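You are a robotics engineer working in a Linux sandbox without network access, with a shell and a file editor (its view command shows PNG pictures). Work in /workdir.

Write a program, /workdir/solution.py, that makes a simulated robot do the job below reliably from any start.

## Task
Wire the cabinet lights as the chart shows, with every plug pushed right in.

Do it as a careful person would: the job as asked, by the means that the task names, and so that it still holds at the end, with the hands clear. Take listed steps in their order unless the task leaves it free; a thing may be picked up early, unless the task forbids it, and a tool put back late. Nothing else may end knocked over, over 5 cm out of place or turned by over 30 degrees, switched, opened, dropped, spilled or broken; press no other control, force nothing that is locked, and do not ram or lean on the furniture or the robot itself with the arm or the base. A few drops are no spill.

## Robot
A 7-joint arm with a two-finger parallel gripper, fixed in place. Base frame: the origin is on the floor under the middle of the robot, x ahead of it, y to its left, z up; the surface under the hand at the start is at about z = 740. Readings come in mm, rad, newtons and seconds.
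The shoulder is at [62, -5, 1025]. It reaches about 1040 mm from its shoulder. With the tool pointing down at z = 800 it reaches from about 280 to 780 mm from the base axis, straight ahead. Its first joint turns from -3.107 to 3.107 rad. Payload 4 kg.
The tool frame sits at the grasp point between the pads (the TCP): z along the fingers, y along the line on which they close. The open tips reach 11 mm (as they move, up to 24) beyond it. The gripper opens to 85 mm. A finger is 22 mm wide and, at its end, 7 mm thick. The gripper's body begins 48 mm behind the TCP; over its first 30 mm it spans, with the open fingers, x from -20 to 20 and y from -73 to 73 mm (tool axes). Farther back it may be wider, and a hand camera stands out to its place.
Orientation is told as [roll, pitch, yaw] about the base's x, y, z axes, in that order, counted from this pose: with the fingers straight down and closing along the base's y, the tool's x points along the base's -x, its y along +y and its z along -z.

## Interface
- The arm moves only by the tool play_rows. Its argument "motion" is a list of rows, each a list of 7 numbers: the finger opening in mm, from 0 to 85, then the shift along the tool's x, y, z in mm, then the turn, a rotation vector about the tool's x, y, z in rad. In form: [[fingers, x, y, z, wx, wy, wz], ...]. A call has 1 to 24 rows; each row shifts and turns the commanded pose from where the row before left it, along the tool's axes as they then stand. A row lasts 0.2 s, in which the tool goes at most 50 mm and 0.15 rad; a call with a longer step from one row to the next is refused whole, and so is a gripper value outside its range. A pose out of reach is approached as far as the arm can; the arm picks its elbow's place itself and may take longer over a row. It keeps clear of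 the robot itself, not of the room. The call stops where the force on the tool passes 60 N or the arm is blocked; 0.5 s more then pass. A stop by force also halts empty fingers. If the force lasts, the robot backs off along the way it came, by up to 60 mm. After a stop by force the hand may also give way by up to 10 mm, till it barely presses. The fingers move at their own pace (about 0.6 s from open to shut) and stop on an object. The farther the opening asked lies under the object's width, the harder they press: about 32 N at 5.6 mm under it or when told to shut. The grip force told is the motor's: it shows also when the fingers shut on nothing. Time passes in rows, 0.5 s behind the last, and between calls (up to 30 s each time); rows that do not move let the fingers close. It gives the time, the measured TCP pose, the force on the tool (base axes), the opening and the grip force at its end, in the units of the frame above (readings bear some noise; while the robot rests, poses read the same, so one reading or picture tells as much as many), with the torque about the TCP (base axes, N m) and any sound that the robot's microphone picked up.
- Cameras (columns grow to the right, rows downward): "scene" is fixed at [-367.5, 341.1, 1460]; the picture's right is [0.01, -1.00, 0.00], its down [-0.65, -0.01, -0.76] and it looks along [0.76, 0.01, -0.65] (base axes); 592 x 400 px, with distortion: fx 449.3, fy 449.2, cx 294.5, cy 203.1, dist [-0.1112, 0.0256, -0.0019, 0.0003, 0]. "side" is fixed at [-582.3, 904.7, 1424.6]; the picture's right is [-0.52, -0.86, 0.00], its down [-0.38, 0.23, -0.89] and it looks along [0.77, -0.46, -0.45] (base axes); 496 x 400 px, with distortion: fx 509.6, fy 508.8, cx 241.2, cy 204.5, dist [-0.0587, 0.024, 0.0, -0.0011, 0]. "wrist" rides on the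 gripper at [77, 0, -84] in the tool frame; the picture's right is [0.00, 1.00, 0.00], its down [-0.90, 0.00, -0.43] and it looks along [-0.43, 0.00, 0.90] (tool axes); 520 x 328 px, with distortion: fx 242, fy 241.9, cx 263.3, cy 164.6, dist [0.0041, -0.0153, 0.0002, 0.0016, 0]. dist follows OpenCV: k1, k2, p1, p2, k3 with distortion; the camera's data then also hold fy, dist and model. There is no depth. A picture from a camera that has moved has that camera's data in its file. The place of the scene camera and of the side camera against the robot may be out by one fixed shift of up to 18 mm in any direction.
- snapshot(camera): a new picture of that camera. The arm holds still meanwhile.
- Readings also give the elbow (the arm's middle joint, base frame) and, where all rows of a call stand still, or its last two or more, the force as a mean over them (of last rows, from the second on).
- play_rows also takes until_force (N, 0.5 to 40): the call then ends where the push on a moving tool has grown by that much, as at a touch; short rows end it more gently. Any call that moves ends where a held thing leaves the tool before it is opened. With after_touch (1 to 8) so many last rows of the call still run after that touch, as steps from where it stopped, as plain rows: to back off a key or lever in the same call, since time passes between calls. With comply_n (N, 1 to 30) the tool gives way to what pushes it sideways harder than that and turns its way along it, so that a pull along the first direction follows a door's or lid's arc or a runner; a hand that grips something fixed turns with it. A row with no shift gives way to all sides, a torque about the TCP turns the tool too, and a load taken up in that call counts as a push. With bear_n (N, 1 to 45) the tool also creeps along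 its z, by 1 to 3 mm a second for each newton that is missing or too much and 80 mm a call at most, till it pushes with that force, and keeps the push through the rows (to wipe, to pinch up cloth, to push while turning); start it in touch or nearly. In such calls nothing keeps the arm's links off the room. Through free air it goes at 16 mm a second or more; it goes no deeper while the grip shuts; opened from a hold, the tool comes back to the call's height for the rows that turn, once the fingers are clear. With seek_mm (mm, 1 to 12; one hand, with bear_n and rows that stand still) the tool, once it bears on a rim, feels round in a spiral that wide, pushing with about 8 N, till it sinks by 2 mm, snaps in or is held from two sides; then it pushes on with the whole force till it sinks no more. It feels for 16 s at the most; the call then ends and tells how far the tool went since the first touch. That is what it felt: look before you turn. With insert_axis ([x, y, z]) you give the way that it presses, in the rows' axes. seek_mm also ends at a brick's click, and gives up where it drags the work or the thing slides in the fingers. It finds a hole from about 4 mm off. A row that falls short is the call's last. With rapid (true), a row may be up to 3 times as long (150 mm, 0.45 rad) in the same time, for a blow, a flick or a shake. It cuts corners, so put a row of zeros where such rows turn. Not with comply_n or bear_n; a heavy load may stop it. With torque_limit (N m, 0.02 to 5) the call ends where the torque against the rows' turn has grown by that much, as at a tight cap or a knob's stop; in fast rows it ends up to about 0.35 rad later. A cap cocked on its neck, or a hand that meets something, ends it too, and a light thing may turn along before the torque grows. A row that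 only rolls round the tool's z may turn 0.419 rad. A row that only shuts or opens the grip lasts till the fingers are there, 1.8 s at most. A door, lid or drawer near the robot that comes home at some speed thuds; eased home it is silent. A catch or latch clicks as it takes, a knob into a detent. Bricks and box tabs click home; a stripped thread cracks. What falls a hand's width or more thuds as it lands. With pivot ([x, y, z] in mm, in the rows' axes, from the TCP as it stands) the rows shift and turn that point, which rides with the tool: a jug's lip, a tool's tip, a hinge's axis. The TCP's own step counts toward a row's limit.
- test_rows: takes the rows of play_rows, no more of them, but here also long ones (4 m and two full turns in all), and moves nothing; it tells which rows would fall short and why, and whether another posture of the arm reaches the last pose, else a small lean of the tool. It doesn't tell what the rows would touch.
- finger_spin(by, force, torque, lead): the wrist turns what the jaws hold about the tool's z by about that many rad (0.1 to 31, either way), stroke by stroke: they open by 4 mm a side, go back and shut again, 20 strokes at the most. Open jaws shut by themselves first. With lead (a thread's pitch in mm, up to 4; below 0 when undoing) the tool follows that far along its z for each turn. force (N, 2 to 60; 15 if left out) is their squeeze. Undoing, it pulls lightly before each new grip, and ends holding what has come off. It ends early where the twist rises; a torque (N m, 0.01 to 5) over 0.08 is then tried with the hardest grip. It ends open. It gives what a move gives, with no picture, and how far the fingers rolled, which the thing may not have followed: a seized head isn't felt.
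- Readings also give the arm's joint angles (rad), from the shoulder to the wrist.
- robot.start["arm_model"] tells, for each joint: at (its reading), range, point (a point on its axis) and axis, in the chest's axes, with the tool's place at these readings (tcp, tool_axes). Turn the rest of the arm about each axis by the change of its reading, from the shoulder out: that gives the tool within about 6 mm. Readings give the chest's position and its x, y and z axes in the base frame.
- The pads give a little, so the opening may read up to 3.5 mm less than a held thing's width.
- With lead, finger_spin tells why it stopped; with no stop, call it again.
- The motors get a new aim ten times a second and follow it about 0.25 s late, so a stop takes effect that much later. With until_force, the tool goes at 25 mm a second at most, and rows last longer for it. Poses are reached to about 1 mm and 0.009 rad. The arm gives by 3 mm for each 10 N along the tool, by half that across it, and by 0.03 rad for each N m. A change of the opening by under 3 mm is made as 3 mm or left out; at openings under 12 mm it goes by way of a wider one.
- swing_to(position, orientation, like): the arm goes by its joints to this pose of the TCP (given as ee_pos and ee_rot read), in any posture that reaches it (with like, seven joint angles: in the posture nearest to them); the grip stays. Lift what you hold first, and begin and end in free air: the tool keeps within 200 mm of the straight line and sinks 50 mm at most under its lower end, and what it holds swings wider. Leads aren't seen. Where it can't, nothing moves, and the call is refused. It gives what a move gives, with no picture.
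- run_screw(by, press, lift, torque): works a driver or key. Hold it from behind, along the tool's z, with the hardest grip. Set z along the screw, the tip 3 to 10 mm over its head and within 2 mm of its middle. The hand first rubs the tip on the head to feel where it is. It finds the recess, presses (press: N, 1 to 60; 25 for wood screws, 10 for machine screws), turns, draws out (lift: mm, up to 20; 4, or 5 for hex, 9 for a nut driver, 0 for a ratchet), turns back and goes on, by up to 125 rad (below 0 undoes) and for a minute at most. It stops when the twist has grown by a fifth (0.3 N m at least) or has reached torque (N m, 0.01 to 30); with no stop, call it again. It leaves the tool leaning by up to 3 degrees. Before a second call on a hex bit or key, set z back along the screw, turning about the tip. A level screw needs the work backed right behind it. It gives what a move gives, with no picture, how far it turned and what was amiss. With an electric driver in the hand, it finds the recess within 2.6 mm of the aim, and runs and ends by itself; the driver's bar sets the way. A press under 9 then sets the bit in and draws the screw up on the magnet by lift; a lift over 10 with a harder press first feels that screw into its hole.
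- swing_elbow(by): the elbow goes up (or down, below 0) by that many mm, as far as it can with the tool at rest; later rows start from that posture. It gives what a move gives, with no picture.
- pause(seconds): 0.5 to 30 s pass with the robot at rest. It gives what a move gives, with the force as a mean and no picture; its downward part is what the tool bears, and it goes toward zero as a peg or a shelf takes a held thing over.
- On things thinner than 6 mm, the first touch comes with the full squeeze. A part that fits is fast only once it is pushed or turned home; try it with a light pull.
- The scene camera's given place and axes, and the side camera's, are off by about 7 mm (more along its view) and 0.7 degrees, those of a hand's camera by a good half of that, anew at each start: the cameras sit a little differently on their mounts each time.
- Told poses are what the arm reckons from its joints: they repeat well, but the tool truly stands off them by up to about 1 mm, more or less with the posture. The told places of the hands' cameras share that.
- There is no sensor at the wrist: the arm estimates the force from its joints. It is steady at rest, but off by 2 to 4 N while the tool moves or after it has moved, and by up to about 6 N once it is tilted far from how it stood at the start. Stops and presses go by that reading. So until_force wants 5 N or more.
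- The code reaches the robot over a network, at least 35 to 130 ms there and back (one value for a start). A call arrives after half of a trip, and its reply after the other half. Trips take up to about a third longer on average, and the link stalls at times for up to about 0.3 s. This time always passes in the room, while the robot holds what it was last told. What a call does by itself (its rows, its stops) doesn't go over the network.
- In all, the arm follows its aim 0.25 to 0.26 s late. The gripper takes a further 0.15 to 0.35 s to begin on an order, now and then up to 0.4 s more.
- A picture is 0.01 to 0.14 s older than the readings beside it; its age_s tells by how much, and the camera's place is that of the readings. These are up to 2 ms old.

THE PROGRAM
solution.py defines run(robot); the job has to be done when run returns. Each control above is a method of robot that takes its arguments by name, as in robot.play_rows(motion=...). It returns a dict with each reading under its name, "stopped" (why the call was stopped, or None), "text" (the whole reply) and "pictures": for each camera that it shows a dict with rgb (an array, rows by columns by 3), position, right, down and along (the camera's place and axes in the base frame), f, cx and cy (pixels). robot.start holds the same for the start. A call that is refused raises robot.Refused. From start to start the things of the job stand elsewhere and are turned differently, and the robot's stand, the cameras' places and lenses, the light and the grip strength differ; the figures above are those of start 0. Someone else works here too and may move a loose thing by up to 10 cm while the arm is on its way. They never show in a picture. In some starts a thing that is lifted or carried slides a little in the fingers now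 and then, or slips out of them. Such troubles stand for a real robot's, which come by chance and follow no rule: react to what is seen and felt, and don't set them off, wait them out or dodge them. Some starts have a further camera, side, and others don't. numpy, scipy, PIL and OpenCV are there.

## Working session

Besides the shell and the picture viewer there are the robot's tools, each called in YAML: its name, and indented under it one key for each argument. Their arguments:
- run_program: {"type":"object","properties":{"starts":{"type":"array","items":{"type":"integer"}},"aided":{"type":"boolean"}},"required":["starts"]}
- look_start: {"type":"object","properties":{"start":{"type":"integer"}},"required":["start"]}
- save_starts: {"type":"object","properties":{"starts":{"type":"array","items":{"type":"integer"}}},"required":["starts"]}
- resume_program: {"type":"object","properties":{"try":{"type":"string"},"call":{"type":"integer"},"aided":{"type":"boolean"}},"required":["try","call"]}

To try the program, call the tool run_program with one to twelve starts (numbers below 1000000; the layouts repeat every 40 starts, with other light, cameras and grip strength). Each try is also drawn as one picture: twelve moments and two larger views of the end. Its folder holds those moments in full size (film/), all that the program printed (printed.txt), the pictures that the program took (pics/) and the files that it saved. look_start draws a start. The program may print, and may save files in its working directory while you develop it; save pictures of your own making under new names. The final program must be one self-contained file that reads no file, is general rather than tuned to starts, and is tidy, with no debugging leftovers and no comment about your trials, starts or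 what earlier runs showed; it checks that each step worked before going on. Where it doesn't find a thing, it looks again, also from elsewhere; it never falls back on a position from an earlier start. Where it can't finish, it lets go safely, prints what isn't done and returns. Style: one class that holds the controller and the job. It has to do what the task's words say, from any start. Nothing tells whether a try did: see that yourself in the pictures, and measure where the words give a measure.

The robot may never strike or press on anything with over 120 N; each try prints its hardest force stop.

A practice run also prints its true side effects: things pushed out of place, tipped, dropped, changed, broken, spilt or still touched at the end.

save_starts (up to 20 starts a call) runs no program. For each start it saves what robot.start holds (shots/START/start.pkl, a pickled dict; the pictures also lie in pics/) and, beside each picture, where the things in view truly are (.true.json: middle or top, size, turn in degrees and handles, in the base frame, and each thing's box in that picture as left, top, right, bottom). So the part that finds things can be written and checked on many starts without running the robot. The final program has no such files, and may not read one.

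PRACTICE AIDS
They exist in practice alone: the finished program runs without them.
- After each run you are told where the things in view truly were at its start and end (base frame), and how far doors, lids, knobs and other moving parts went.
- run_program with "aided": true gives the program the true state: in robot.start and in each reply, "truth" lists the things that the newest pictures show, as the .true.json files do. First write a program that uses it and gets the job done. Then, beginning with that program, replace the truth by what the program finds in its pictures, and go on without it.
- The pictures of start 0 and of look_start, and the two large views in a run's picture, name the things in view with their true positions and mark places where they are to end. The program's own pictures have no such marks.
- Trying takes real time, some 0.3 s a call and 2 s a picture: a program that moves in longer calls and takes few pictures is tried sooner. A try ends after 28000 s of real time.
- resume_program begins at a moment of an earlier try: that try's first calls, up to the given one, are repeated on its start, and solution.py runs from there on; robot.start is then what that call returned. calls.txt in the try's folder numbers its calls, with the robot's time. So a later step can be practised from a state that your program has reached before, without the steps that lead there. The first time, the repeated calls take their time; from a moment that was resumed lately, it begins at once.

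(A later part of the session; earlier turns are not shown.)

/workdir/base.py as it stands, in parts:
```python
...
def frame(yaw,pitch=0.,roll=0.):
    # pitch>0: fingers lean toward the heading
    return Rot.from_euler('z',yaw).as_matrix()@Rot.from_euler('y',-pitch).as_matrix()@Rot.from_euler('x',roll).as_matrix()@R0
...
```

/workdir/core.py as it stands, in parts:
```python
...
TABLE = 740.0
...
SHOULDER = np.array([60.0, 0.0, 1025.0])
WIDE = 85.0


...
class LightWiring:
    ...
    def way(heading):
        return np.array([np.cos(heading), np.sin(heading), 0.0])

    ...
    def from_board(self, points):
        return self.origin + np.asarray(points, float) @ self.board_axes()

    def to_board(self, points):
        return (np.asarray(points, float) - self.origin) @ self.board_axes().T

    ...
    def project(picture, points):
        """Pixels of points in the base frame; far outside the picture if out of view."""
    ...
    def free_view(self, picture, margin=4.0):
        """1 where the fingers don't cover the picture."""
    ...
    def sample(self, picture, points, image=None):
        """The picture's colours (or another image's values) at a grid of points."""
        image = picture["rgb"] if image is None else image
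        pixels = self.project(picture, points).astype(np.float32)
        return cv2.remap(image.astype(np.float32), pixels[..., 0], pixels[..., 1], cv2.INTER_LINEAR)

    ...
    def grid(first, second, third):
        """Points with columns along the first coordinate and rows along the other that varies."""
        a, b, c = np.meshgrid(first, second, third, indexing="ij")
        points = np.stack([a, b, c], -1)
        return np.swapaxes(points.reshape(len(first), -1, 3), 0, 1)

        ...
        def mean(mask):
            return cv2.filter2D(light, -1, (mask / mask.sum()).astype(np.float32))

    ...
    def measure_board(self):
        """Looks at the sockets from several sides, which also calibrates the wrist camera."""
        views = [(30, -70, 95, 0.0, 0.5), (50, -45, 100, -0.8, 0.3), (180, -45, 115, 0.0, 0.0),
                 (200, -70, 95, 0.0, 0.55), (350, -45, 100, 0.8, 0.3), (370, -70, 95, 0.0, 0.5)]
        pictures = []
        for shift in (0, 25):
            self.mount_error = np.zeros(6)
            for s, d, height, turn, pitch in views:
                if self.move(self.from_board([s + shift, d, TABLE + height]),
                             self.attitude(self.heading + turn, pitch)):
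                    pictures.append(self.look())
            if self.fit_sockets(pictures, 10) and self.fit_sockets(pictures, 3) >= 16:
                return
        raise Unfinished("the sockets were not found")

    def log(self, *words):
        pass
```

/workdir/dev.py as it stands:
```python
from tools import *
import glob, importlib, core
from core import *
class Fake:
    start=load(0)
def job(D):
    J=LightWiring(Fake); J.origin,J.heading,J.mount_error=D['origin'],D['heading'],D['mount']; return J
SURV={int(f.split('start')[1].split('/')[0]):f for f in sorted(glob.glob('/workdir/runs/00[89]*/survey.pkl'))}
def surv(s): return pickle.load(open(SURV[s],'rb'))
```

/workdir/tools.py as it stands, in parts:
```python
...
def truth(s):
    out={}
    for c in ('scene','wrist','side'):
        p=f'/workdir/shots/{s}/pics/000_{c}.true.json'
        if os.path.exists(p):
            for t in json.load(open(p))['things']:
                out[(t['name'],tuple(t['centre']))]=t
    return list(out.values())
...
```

View /workdir/tmp/a.png

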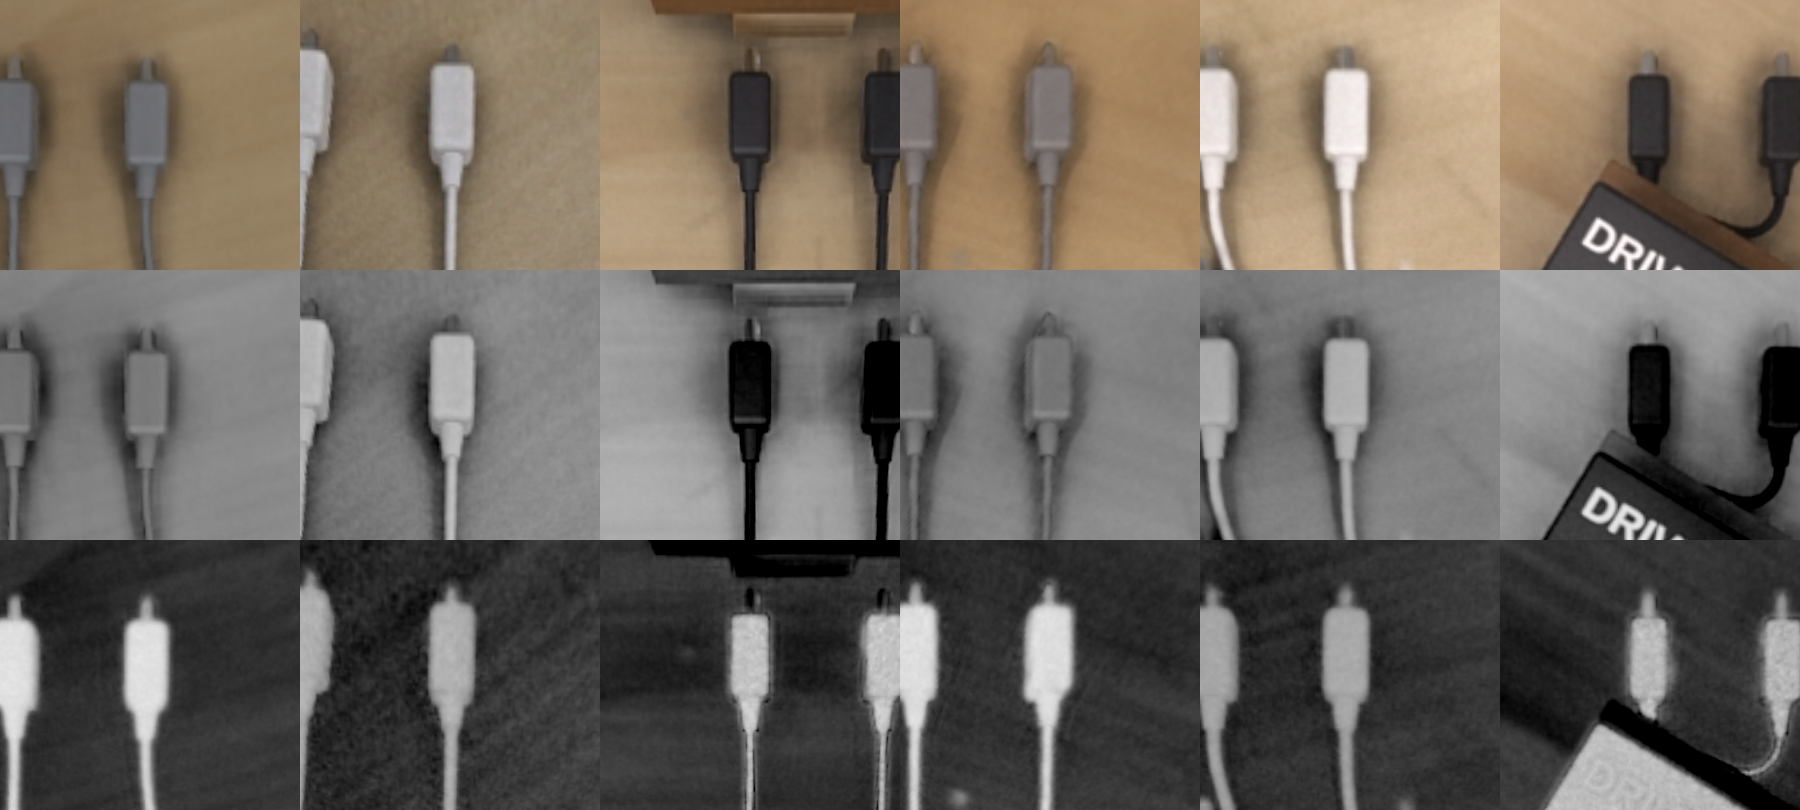

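```bash
cd /workdir
python3 - <<'E'
s=open('core.py').read()
s=s.replace('''WIDE = 85.0
''','''PLUG_Z = TABLE + 7
PLUG_TIP, PLUG_FRONT, PLUG_BACK, PLUG_TAIL = 24.0, 15.0, -13.0, -24.0
WIDE = 85.0
''')
s=s.replace('''        views = [(30, -70, 95, 0.0, 0.5), (50, -45, 100, -0.8, 0.3), (180, -45, 115, 0.0, 0.0),
                 (200, -70, 95, 0.0, 0.55), (350, -45, 100, 0.8, 0.3), (370, -70, 95, 0.0, 0.5)]''',
'''        views = [(25, -45, 105, 0.0, 0.25), (50, -40, 105, -0.8, 0.2), (183, -45, 115, 0.0, -0.1),
                 (219, -45, 100, 0.0, 0.25), (350, -40, 105, 0.8, 0.2), (378, -45, 105, 0.0, 0.25)]''')
s=s.replace('''    def log(self''','''    # ------------------------------------------------------- finding the leads

    def board_shadow(self, picture):
        """1 where the board and its units cover the picture."""
        covered = np.zeros(picture["rgb"].shape[:2], np.uint8)
        for s0, s1, d0, d1, z0, z1 in BOARD_BOXES:
            corners = [(s, d, TABLE + z) for s in (s0, s1) for d in (d0, d1) for z in (z0, z1)]
            s = np.linspace(0, 1, 9)[:, None, None]
            points = self.from_board(corners)
            pixels = self.project(picture, points[:4] * s + points[4:] * (1 - s)).reshape(-1, 2)
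            pixels = pixels[pixels[:, 0] != -999]
            if len(pixels) > 2:
                cv2.fillConvexPoly(covered, cv2.convexHull(pixels.astype(np.int32)), 1)
        return covered

    def bench_map(self, picture):
        """The bench from above at the plugs' height, in 1 mm cells of the base frame.

        'pale' is near 1 on leads and near 0 on wood, 'light' is the log brightness against
        the wood's, and 'seen' tells where the bench shows at all.
        """
        height = picture["position"][2] - PLUG_Z
        centre = picture["position"] + picture["along"] * height
        span = min(1.45 * height, 430)
        xs, ys = (np.arange(round(c - span), c + span) for c in centre[:2])
        points = self.grid(xs, ys, [PLUG_Z])
        clear = self.free_view(picture, 1.5) & (1 - self.board_shadow(picture))
        seen = self.sample(picture, points, clear) > 0.99
        seen &= np.linalg.norm(points - picture["position"], axis=-1) < 2.1 * height
        rgb = self.sample(picture, points) + 8
        warm, light = np.log(rgb[..., 0] / rgb[..., 2]), np.log(rgb.mean(-1))
        wood = seen & (warm > np.percentile(warm[seen], 85) - 0.15)
        level = np.median(warm[wood])
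        weight = (wood & (warm < level + 0.15)).astype(np.float32)

        def local(values):
            return ((cv2.blur(values * weight, (71, 71)) + 0.02 * np.median(values[wood]))
                    / (cv2.blur(weight, (71, 71)) + 0.02))

        light -= local(light)
        pale = np.clip((local(warm) - warm - 0.03) / 0.25, 0, 1)
        return {"corner": np.array([xs[0], ys[0]]), "pale": pale * seen, "light": light,
                "seen": seen.astype(np.float32), "camera": picture["position"]}

    @staticmethod
    def at(bench, layer, points):
        """A layer of the bench map at points of the base frame."""
        cells = (np.asarray(points)[..., :2] - bench["corner"]).astype(np.float32)
        flat = cells.reshape(1, -1, 2)
        values = cv2.remap(bench[layer], flat[..., 0], flat[..., 1], cv2.INTER_LINEAR)
        return values.reshape(cells.shape[:-1])

    @staticmethod
    def plug_outline(along, across, smear=(0.0, 0.0)):
        """Distance outside a plug's outline; smear is how far its top seems shifted."""
        half, x = (PLUG_FRONT - PLUG_BACK) / 2, along - (PLUG_FRONT + PLUG_BACK) / 2
        normal = np.array([-smear[1], smear[0]]) / (np.hypot(*smear) + 1e-6)
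        body = np.maximum(np.maximum(abs(x) - half - 0.9 * abs(smear[0]),
                                     abs(across) - 7 - 0.9 * abs(smear[1])),
                          abs(x * normal[0] + across * normal[1])
                          - half * abs(normal[0]) - 7 * abs(normal[1]))
        radius = np.interp(along, [PLUG_TAIL - 1, PLUG_TAIL, PLUG_BACK], [2.0, 2.8, 4.0])
        cord = np.maximum(abs(across) - radius * np.hypot(1, smear[1] / 7), along)
        return np.minimum(body, cord)

    def fit_plug(self, bench, x, y, heading):
        """Fits a plug's outline to the bench map, from a first guess."""
        along, across = np.mgrid[-32:25, -17:18].astype(float)
        first = np.array([x, y, PLUG_Z])
        points = (first + along[..., None] * self.way(heading)
                  + across[..., None] * self.way(heading + np.pi / 2))
        pale, seen = self.at(bench, "pale", points), self.at(bench, "seen", points) > 0.99
        sight = first - bench["camera"]
        slant, blur = 7 * sight / -sight[2], 0.35 + np.linalg.norm(sight) / 600

        def model(pose):
            ways = np.array([self.way(pose[2]), self.way(pose[2] + np.pi / 2)])
            local = (points - (pose[0], pose[1], PLUG_Z)) @ ways.T
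            outside = self.plug_outline(local[..., 0], local[..., 1], ways @ slant)
            barrel = (local[..., 0] > PLUG_FRONT) & (abs(local[..., 1]) < 4.5) & (outside > 0)
            return local, outside, seen & ~barrel

        used = model((x, y, heading))[2]
        fit = least_squares(
            lambda pose: (1 / (1 + np.exp(model(pose)[1] / blur)) - pale)[used], (x, y, heading),
            x_scale=(1, 1, 0.05), loss="soft_l1", f_scale=0.3, max_nfev=12, ftol=1e-3)
        local, outside, used = model(fit.x)
        along, across = local[..., 0], local[..., 1]
        core = (outside < -2.5) & (along > PLUG_BACK)
        rim = (outside > 1.5) & (outside < 4.5) & used
        parts = [1 - pale[rim & (along > PLUG_BACK) & (across > 0)],
                 1 - pale[rim & (along > PLUG_BACK) & (across < 0)],
                 1 - pale[rim & (along < PLUG_BACK)], 1 - pale[rim & (along > PLUG_FRONT)]]
        if not core.any() or seen[core].mean() < 0.85 or min(map(len, parts)) < 10:
            return None
        tail = pale[(outside < -0.7) & (along < PLUG_BACK - 5) & seen]
        score = (pale[core & seen].mean() ** 2 * np.mean([part.mean() for part in parts])
                 * (0.5 + 0.5 * tail.mean() if len(tail) > 10 else 0.75))
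        top = self.at(bench, "light", points[core & seen] + slant * (1, 1, 0))
        light = np.percentile(top, 60)
        return {"at": np.array([fit.x[0], fit.x[1], PLUG_Z]), "heading": fit.x[2], "score": score,
                "light": light,
                "colour": "black" if light < -0.45 else "grey" if light < 0.15 else "white"}

    def find_plugs(self, bench):
        """The plugs that lie on the bench in this map."""
        pale = cv2.resize(bench["pale"], None, fx=0.5, fy=0.5, interpolation=cv2.INTER_AREA)
        y, x = np.mgrid[-17:18, -17:18] * 2.0
        headings = np.radians(np.arange(0, 360, 10))
        responses = []
        for heading in headings:
            along = x * np.cos(heading) + y * np.sin(heading)
            outside = self.plug_outline(along, y * np.cos(heading) - x * np.sin(heading))
            inside, rim = (outside < 0) & (along > -28), (outside > 3) & (outside < 8) & (along > -28)
            kernel = inside / inside.sum() - rim / rim.sum()
            responses.append(cv2.filter2D(pale, -1, kernel.astype(np.float32)))
        best, which = np.max(responses, 0), np.argmax(responses, 0)
        rows, columns = np.nonzero((best > 0.42) & (best == cv2.dilate(best, np.ones((7, 7)))))
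        found = []
        for i in np.argsort(-best[rows, columns])[:16]:
            x, y = bench["corner"] + (2 * columns[i] + 0.5, 2 * rows[i] + 0.5)
            heading = headings[which[rows[i], columns[i]]]
            found += [self.fit_plug(bench, x, y, heading + turn) for turn in (0, np.pi)]
        plugs = []
        for plug in sorted(filter(None, found), key=lambda plug: -plug["score"]):
            if plug["score"] > PLUG_SCORE and all(
                    np.linalg.norm(plug["at"] - other["at"]) > 12 for other in plugs):
                plugs.append(plug)
        return plugs

    def log(self''')
s=s.replace('''UP = np''','''# The board, the driver, the sensor and splitter, the lights: s, d and height over the bench.
BOARD_BOXES = [(-29, 441, -1, 121, 17, 37), (-24, 24, -1, 111, 36, 65), (35, 252, -1, 56, 36, 65),
               (257, 437, -1, 84, 36, 65)]
PLUG_SCORE = 0.3
UP = np''',1)
open('core.py','w').write(s)
E
cat > e_plugs.py <<'E'
from dev import *
import time
E=[];FP=[];Ls={'b':[],'g':[],'w':[]};miss=[];t0=time.time();n=0
for s in SURV:
    D=surv(s);J=job(D);T=[t for t in truth(s) if 'plug' in t['name']]
    for k,p in enumerate(D['pics']):
        b=J.bench_map(p);P=J.find_plugs(b);n+=1
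        hit=set()
        for q in P:
            d=[np.linalg.norm(q['at']-t['centre']) for t in T];j=np.argmin(d);t=T[j]
            if d[j]<8:
                hit.add(j);h=np.radians(t['yaw']+90);e=q['at']-t['centre']
                E.append((s,k,p['position'][2]-740,e@J.way(h),e@J.way(h+np.pi/2),(np.degrees(q['heading']-h)+180)%360-180,q['score']));Ls[t['name'][0]].append(q['light'])
            else: FP.append((s,k,J.to_board(q['at'])[:2].round().tolist(),round(q['score'],2),round(d[j]),round(q['light'],2)))
        for j,t in enumerate(T):
            u=J.way(np.radians(t['yaw']+90))
            if j not in hit and J.at(b,'seen',np.array(t['centre'])+np.array([[-25],[0],[20]])*u).min()>.99: miss.append((s,k,j,J.to_board(t['centre'])[:2].round().tolist()))
E=np.array(E);print(len(E),(time.time()-t0)/n)
np.set_printoptions(suppress=True,precision=2,linewidth=150)
for m in (E[:,2]<250,E[:,2]>250): print(np.percentile(E[m,3:],[0,2,16,50,84,98,100],axis=0).T)
print(E[(abs(E[:,5])>5)|(E[:,6]<.5)]);print('FP',FP);print('miss',miss)
for k in Ls: print(k,np.percentile(Ls[k],[0,5,50,95,100]))
E
python3 e_plugs.py
```

```text
348 0.4686711403456601
[[  -7.72   -3.08   -0.71    0.42    1.66    3.29    5.98]
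 [  -2.59   -1.61   -0.72    0.43    1.74    3.15    4.56]
 [-179.22  -10.71   -1.95   -0.1     2.16   12.5   179.12]
 [   0.5     0.58    0.81    0.97    0.99    1.      1.  ]]
[[  -4.38   -3.2    -0.58    0.58    1.57    3.77    5.34]
 [  -4.54   -3.08   -1.09    0.32    1.5     3.07    4.3 ]
 [-179.61   -9.84   -1.72    0.55    2.55   13.76  173.13]
 [   0.43    0.44    0.78    0.96    0.98    0.99    0.99]]
[[   0.      1.    231.56    5.98    1.65   14.79    0.56]
 [   0.      2.    255.41    1.31   -0.95 -167.6     0.62]
 [   0.      4.    232.76    2.13   -2.59  173.9     0.59]
 [  11.      0.    228.3     0.12    1.92   11.93    0.58]
 [  11.      0.    228.3     0.38    2.74   10.8     0.5 ]
 [  11.      1.    229.2     0.92    3.36    7.64    0.66]
 [  11.      2.    251.35    0.51    0.56   -8.22    0.64]
 [  11.      2.    251.35   -2.74    1.73  -13.12    0.57]
 [  11.      3.    268.39    2.65   -2.82  169.07    0.56]
 [   5.      0.    230.91    1.21   -0.04  -12.23    0.58]
 [   5.      0.    230.91    0.4     0.92  -10.33    0.57]
 [   5.      1.    230.32    2.05   -0.8    -7.93    0.64]
 [   7.      2.    253.86   -1.84   -0.96   -6.54    0.81]
 [   7.      2.    253.86    0.09   -3.11   -6.83    0.7 ]
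 [   1.      0.    316.62    2.19    0.75    6.9     0.58]
 [   1.      1.    197.11    2.23    0.62    5.15    0.78]
 [  10.      0.    326.33   -0.7    -1.41  173.13    0.6 ]
 [  10.      1.    206.66    2.03    0.94    5.89    0.73]
 [  13.      1.    208.54   -7.72    0.15 -166.57    0.77]
 [  15.      0.    323.48    1.54    0.49   -6.63    0.43]
 [  15.      0.    323.48    1.12    0.55  -10.06    0.43]
 [  15.      1.    202.68   -3.13    0.95  178.54    0.81]
 [  15.      2.    325.66    1.83    2.41 -179.61    0.83]
 [   2.      0.    313.35    2.11    1.35    8.65    0.55]
 [   2.      0.    313.35    0.67    1.14   12.57    0.44]
 [   2.      1.    297.32    2.36    1.32    7.69    0.61]
 [   2.      1.    297.32    1.44    0.63   12.68    0.48]
 [   2.      3.    195.22    3.87   -0.2  -179.22    0.99]
 [  25.      0.    318.03   -1.2     3.78    9.6     0.49]
 [  25.      0.    318.03   -0.33    4.15   13.91    0.43]
 [  25.      1.    199.27    0.92    3.16    5.31    0.8 ]
 [  25.      1.    199.27    1.39    4.56    7.86    0.65]
 [  25.      3.    198.1     1.21    1.47  179.12    0.77]
 [  35.      0.    321.46    1.46    1.58    6.54    0.55]
 [  35.      0.    321.46    2.01    2.73    9.37    0.52]
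 [  35.      1.    311.65    1.18    1.27    5.51    0.67]
 [  35.      1.    311.65    2.9     2.32    7.46    0.55]
 [   6.      0.    274.85    0.74    0.96   14.23    0.53]
 [   6.      1.    274.85    3.16    2.35    6.27    0.78]
 [   6.      4.    195.8     1.99    1.07  -15.52    0.66]]
FP [(0, 0, [-107.0, 276.0], np.float32(0.49), 153, np.float32(0.41)), (0, 1, [-104.0, 273.0], np.float32(0.62), 150, np.float32(0.41)), (0, 3, [-95.0, 17.0], np.float32(0.3), 12, np.float32(-0.06)), (11, 4, [496.0, 182.0], np.float32(0.63), 96, np.float32(0.47)), (11, 5, [496.0, 182.0], np.float32(0.57), 97, np.float32(0.45)), (5, 4, [480.0, 182.0], np.float32(0.6), 120, np.float32(0.52)), (5, 5, [486.0, 186.0], np.float32(0.49), 115, np.float32(0.52)), (7, 0, [-118.0, -41.0], np.float32(0.37), 122, np.float32(-0.14)), (7, 2, [-62.0, 255.0], np.float32(0.42), 112, np.float32(0.47)), (7, 2, [-120.0, -42.0], np.float32(0.39), 123, np.float32(-0.19)), (7, 2, [-113.0, -32.0], np.float32(0.32), 112, np.float32(-0.08)), (10, 0, [128.0, 174.0], np.float32(0.43), 119, np.float32(0.4)), (10, 1, [120.0, 177.0], np.float32(0.62), 110, np.float32(-0.09)), (13, 0, [-116.0, -29.0], np.float32(0.44), 87, np.float32(-0.03)), (13, 0, [20.0, 269.0], np.float32(0.32), 210, np.float32(0.22)), (15, 1, [131.0, 268.0], np.float32(0.4), 160, np.float32(0.47)), (15, 1, [139.0, 355.0], np.float32(0.35), 231, np.float32(0.13)), (15, 2, [625.0, 164.0], np.float32(0.78), 10, np.float32(0.52)), (15, 2, [521.0, 223.0], np.float32(0.46), 77, np.float32(0.5)), (17, 0, [-21.0, 353.0], np.float32(0.5), 339, np.float32(0.26)), (17, 0, [-32.0, 195.0], np.float32(0.41), 181, np.float32(0.38)), (17, 2, [621.0, 37.0], np.float32(0.33), 139, np.float32(0.21)), (17, 2, [605.0, 22.0], np.float32(0.32), 161, np.float32(0.16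)), (17, 3, [362.0, 175.0], np.float32(0.5), 113, np.float32(0.48)), (17, 3, [324.0, 182.0], np.float32(0.5), 151, np.float32(0.46)), (18, 0, [159.0, 167.0], np.float32(0.49), 268, np.float32(0.15)), (2, 0, [129.0, 187.0], np.float32(0.34), 205, np.float32(0.34)), (2, 4, [444.0, 217.0], np.float32(0.49), 108, np.float32(0.51)), (25, 0, [16.0, 194.0], np.float32(0.36), 98, np.float32(0.15)), (25, 0, [20.0, 173.0], np.float32(0.34), 97, np.float32(0.31)), (25, 1, [7.0, 320.0], np.float32(0.42), 178, np.float32(0.24)), (25, 1, [83.0, 180.0], np.float32(0.39), 160, np.float32(0.45)), (25, 1, [19.0, 173.0], np.float32(0.38), 96, np.float32(0.29)), (25, 2, [587.0, 22.0], np.float32(0.46), 68, np.float32(-0.06)), (25, 3, [413.0, 219.0], np.float32(0.47), 106, np.float32(0.51)), (25, 4, [900.0, 92.0], np.float32(0.48), 257, np.float32(0.0)), (3, 0, [-117.0, -27.0], np.float32(0.35), 118, np.float32(0.2)), (3, 2, [522.0, 58.0], np.float32(0.32), 37, np.float32(-0.17)), (3, 2, [519.0, 30.0], np.float32(0.32), 65, np.float32(-0.07)), (3, 3, [517.0, 33.0], np.float32(0.45), 62, np.float32(-0.09)), (3, 3, [522.0, 60.0], np.float32(0.32), 35, np.float32(-0.1)), (35, 0, [-112.0, 234.0], np.float32(0.56), 117, np.float32(0.39)), (35, 1, [-111.0, 234.0], np.float32(0.52), 117, np.float32(0.4)), (35, 1, [277.0, 180.0], np.float32(0.45), 255, np.float32(0.37)), (35, 2, [275.0, 180.0], np.float32(0.38), 256, np.float32(0.47)), (6, 3, [450.0, 232.0], np.float32(0.52), 57, np.float32(0.55)), (8, 0, [-108.0, -17.0], np.float32(0.38), 15, np.float32(-0.57)), (8, 1, [-108.0, -18.0], np.float32(0.38), 16, np.float32(-0.5)), (8, 3, [372.0, 208.0], np.float32(0.56), 57, np.float32(0.42)), (8, 3, [368.0, 257.0], np.float32(0.51), 98, np.float32(0.62))]
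miss [(0, 3, 0, [-85.0, 9.0]), (0, 4, 8, [696.0, 135.0]), (15, 2, 7, [625.0, 174.0]), (18, 1, 5, [-191.0, 93.0]), (3, 4, 2, [481.0, 102.0]), (3, 4, 3, [525.0, 95.0]), (3, 4, 6, [606.0, 201.0]), (3, 4, 7, [640.0, 174.0]), (6, 0, 2, [455.0, 175.0]), (6, 0, 3, [498.0, 168.0]), (6, 1, 1, [6.0, 200.0]), (6, 1, 3, [498.0, 168.0])]
b [-0.97 -0.95 -0.83 -0.63 -0.43]
g [-0.1  -0.07  0.02  0.13  0.18]
w [0.33 0.39 0.46 0.54 0.59]
```

```bash
cd /workdir && wc -l core.py && ls . runs | head -100
```

```text
480 core.py
.:
base.py
boardtest.py
core.py
dev.py
e_plugs.py
geo.py
mk.sh
pics
runs
shots
solution.py
start0
t_survey.py
t_swing.py
tmp
tools.py
tri.py

runs:
002_start1
004_start0
005_start0
006_start0
007_start22
008_start0
008_start11
008_start5
008_start7
009_start1
009_start10
009_start13
009_start15
009_start17
009_start18
009_start2
009_start25
009_start3
009_start35
009_start6
009_start8
010_start6
011_start6
011_start8
```

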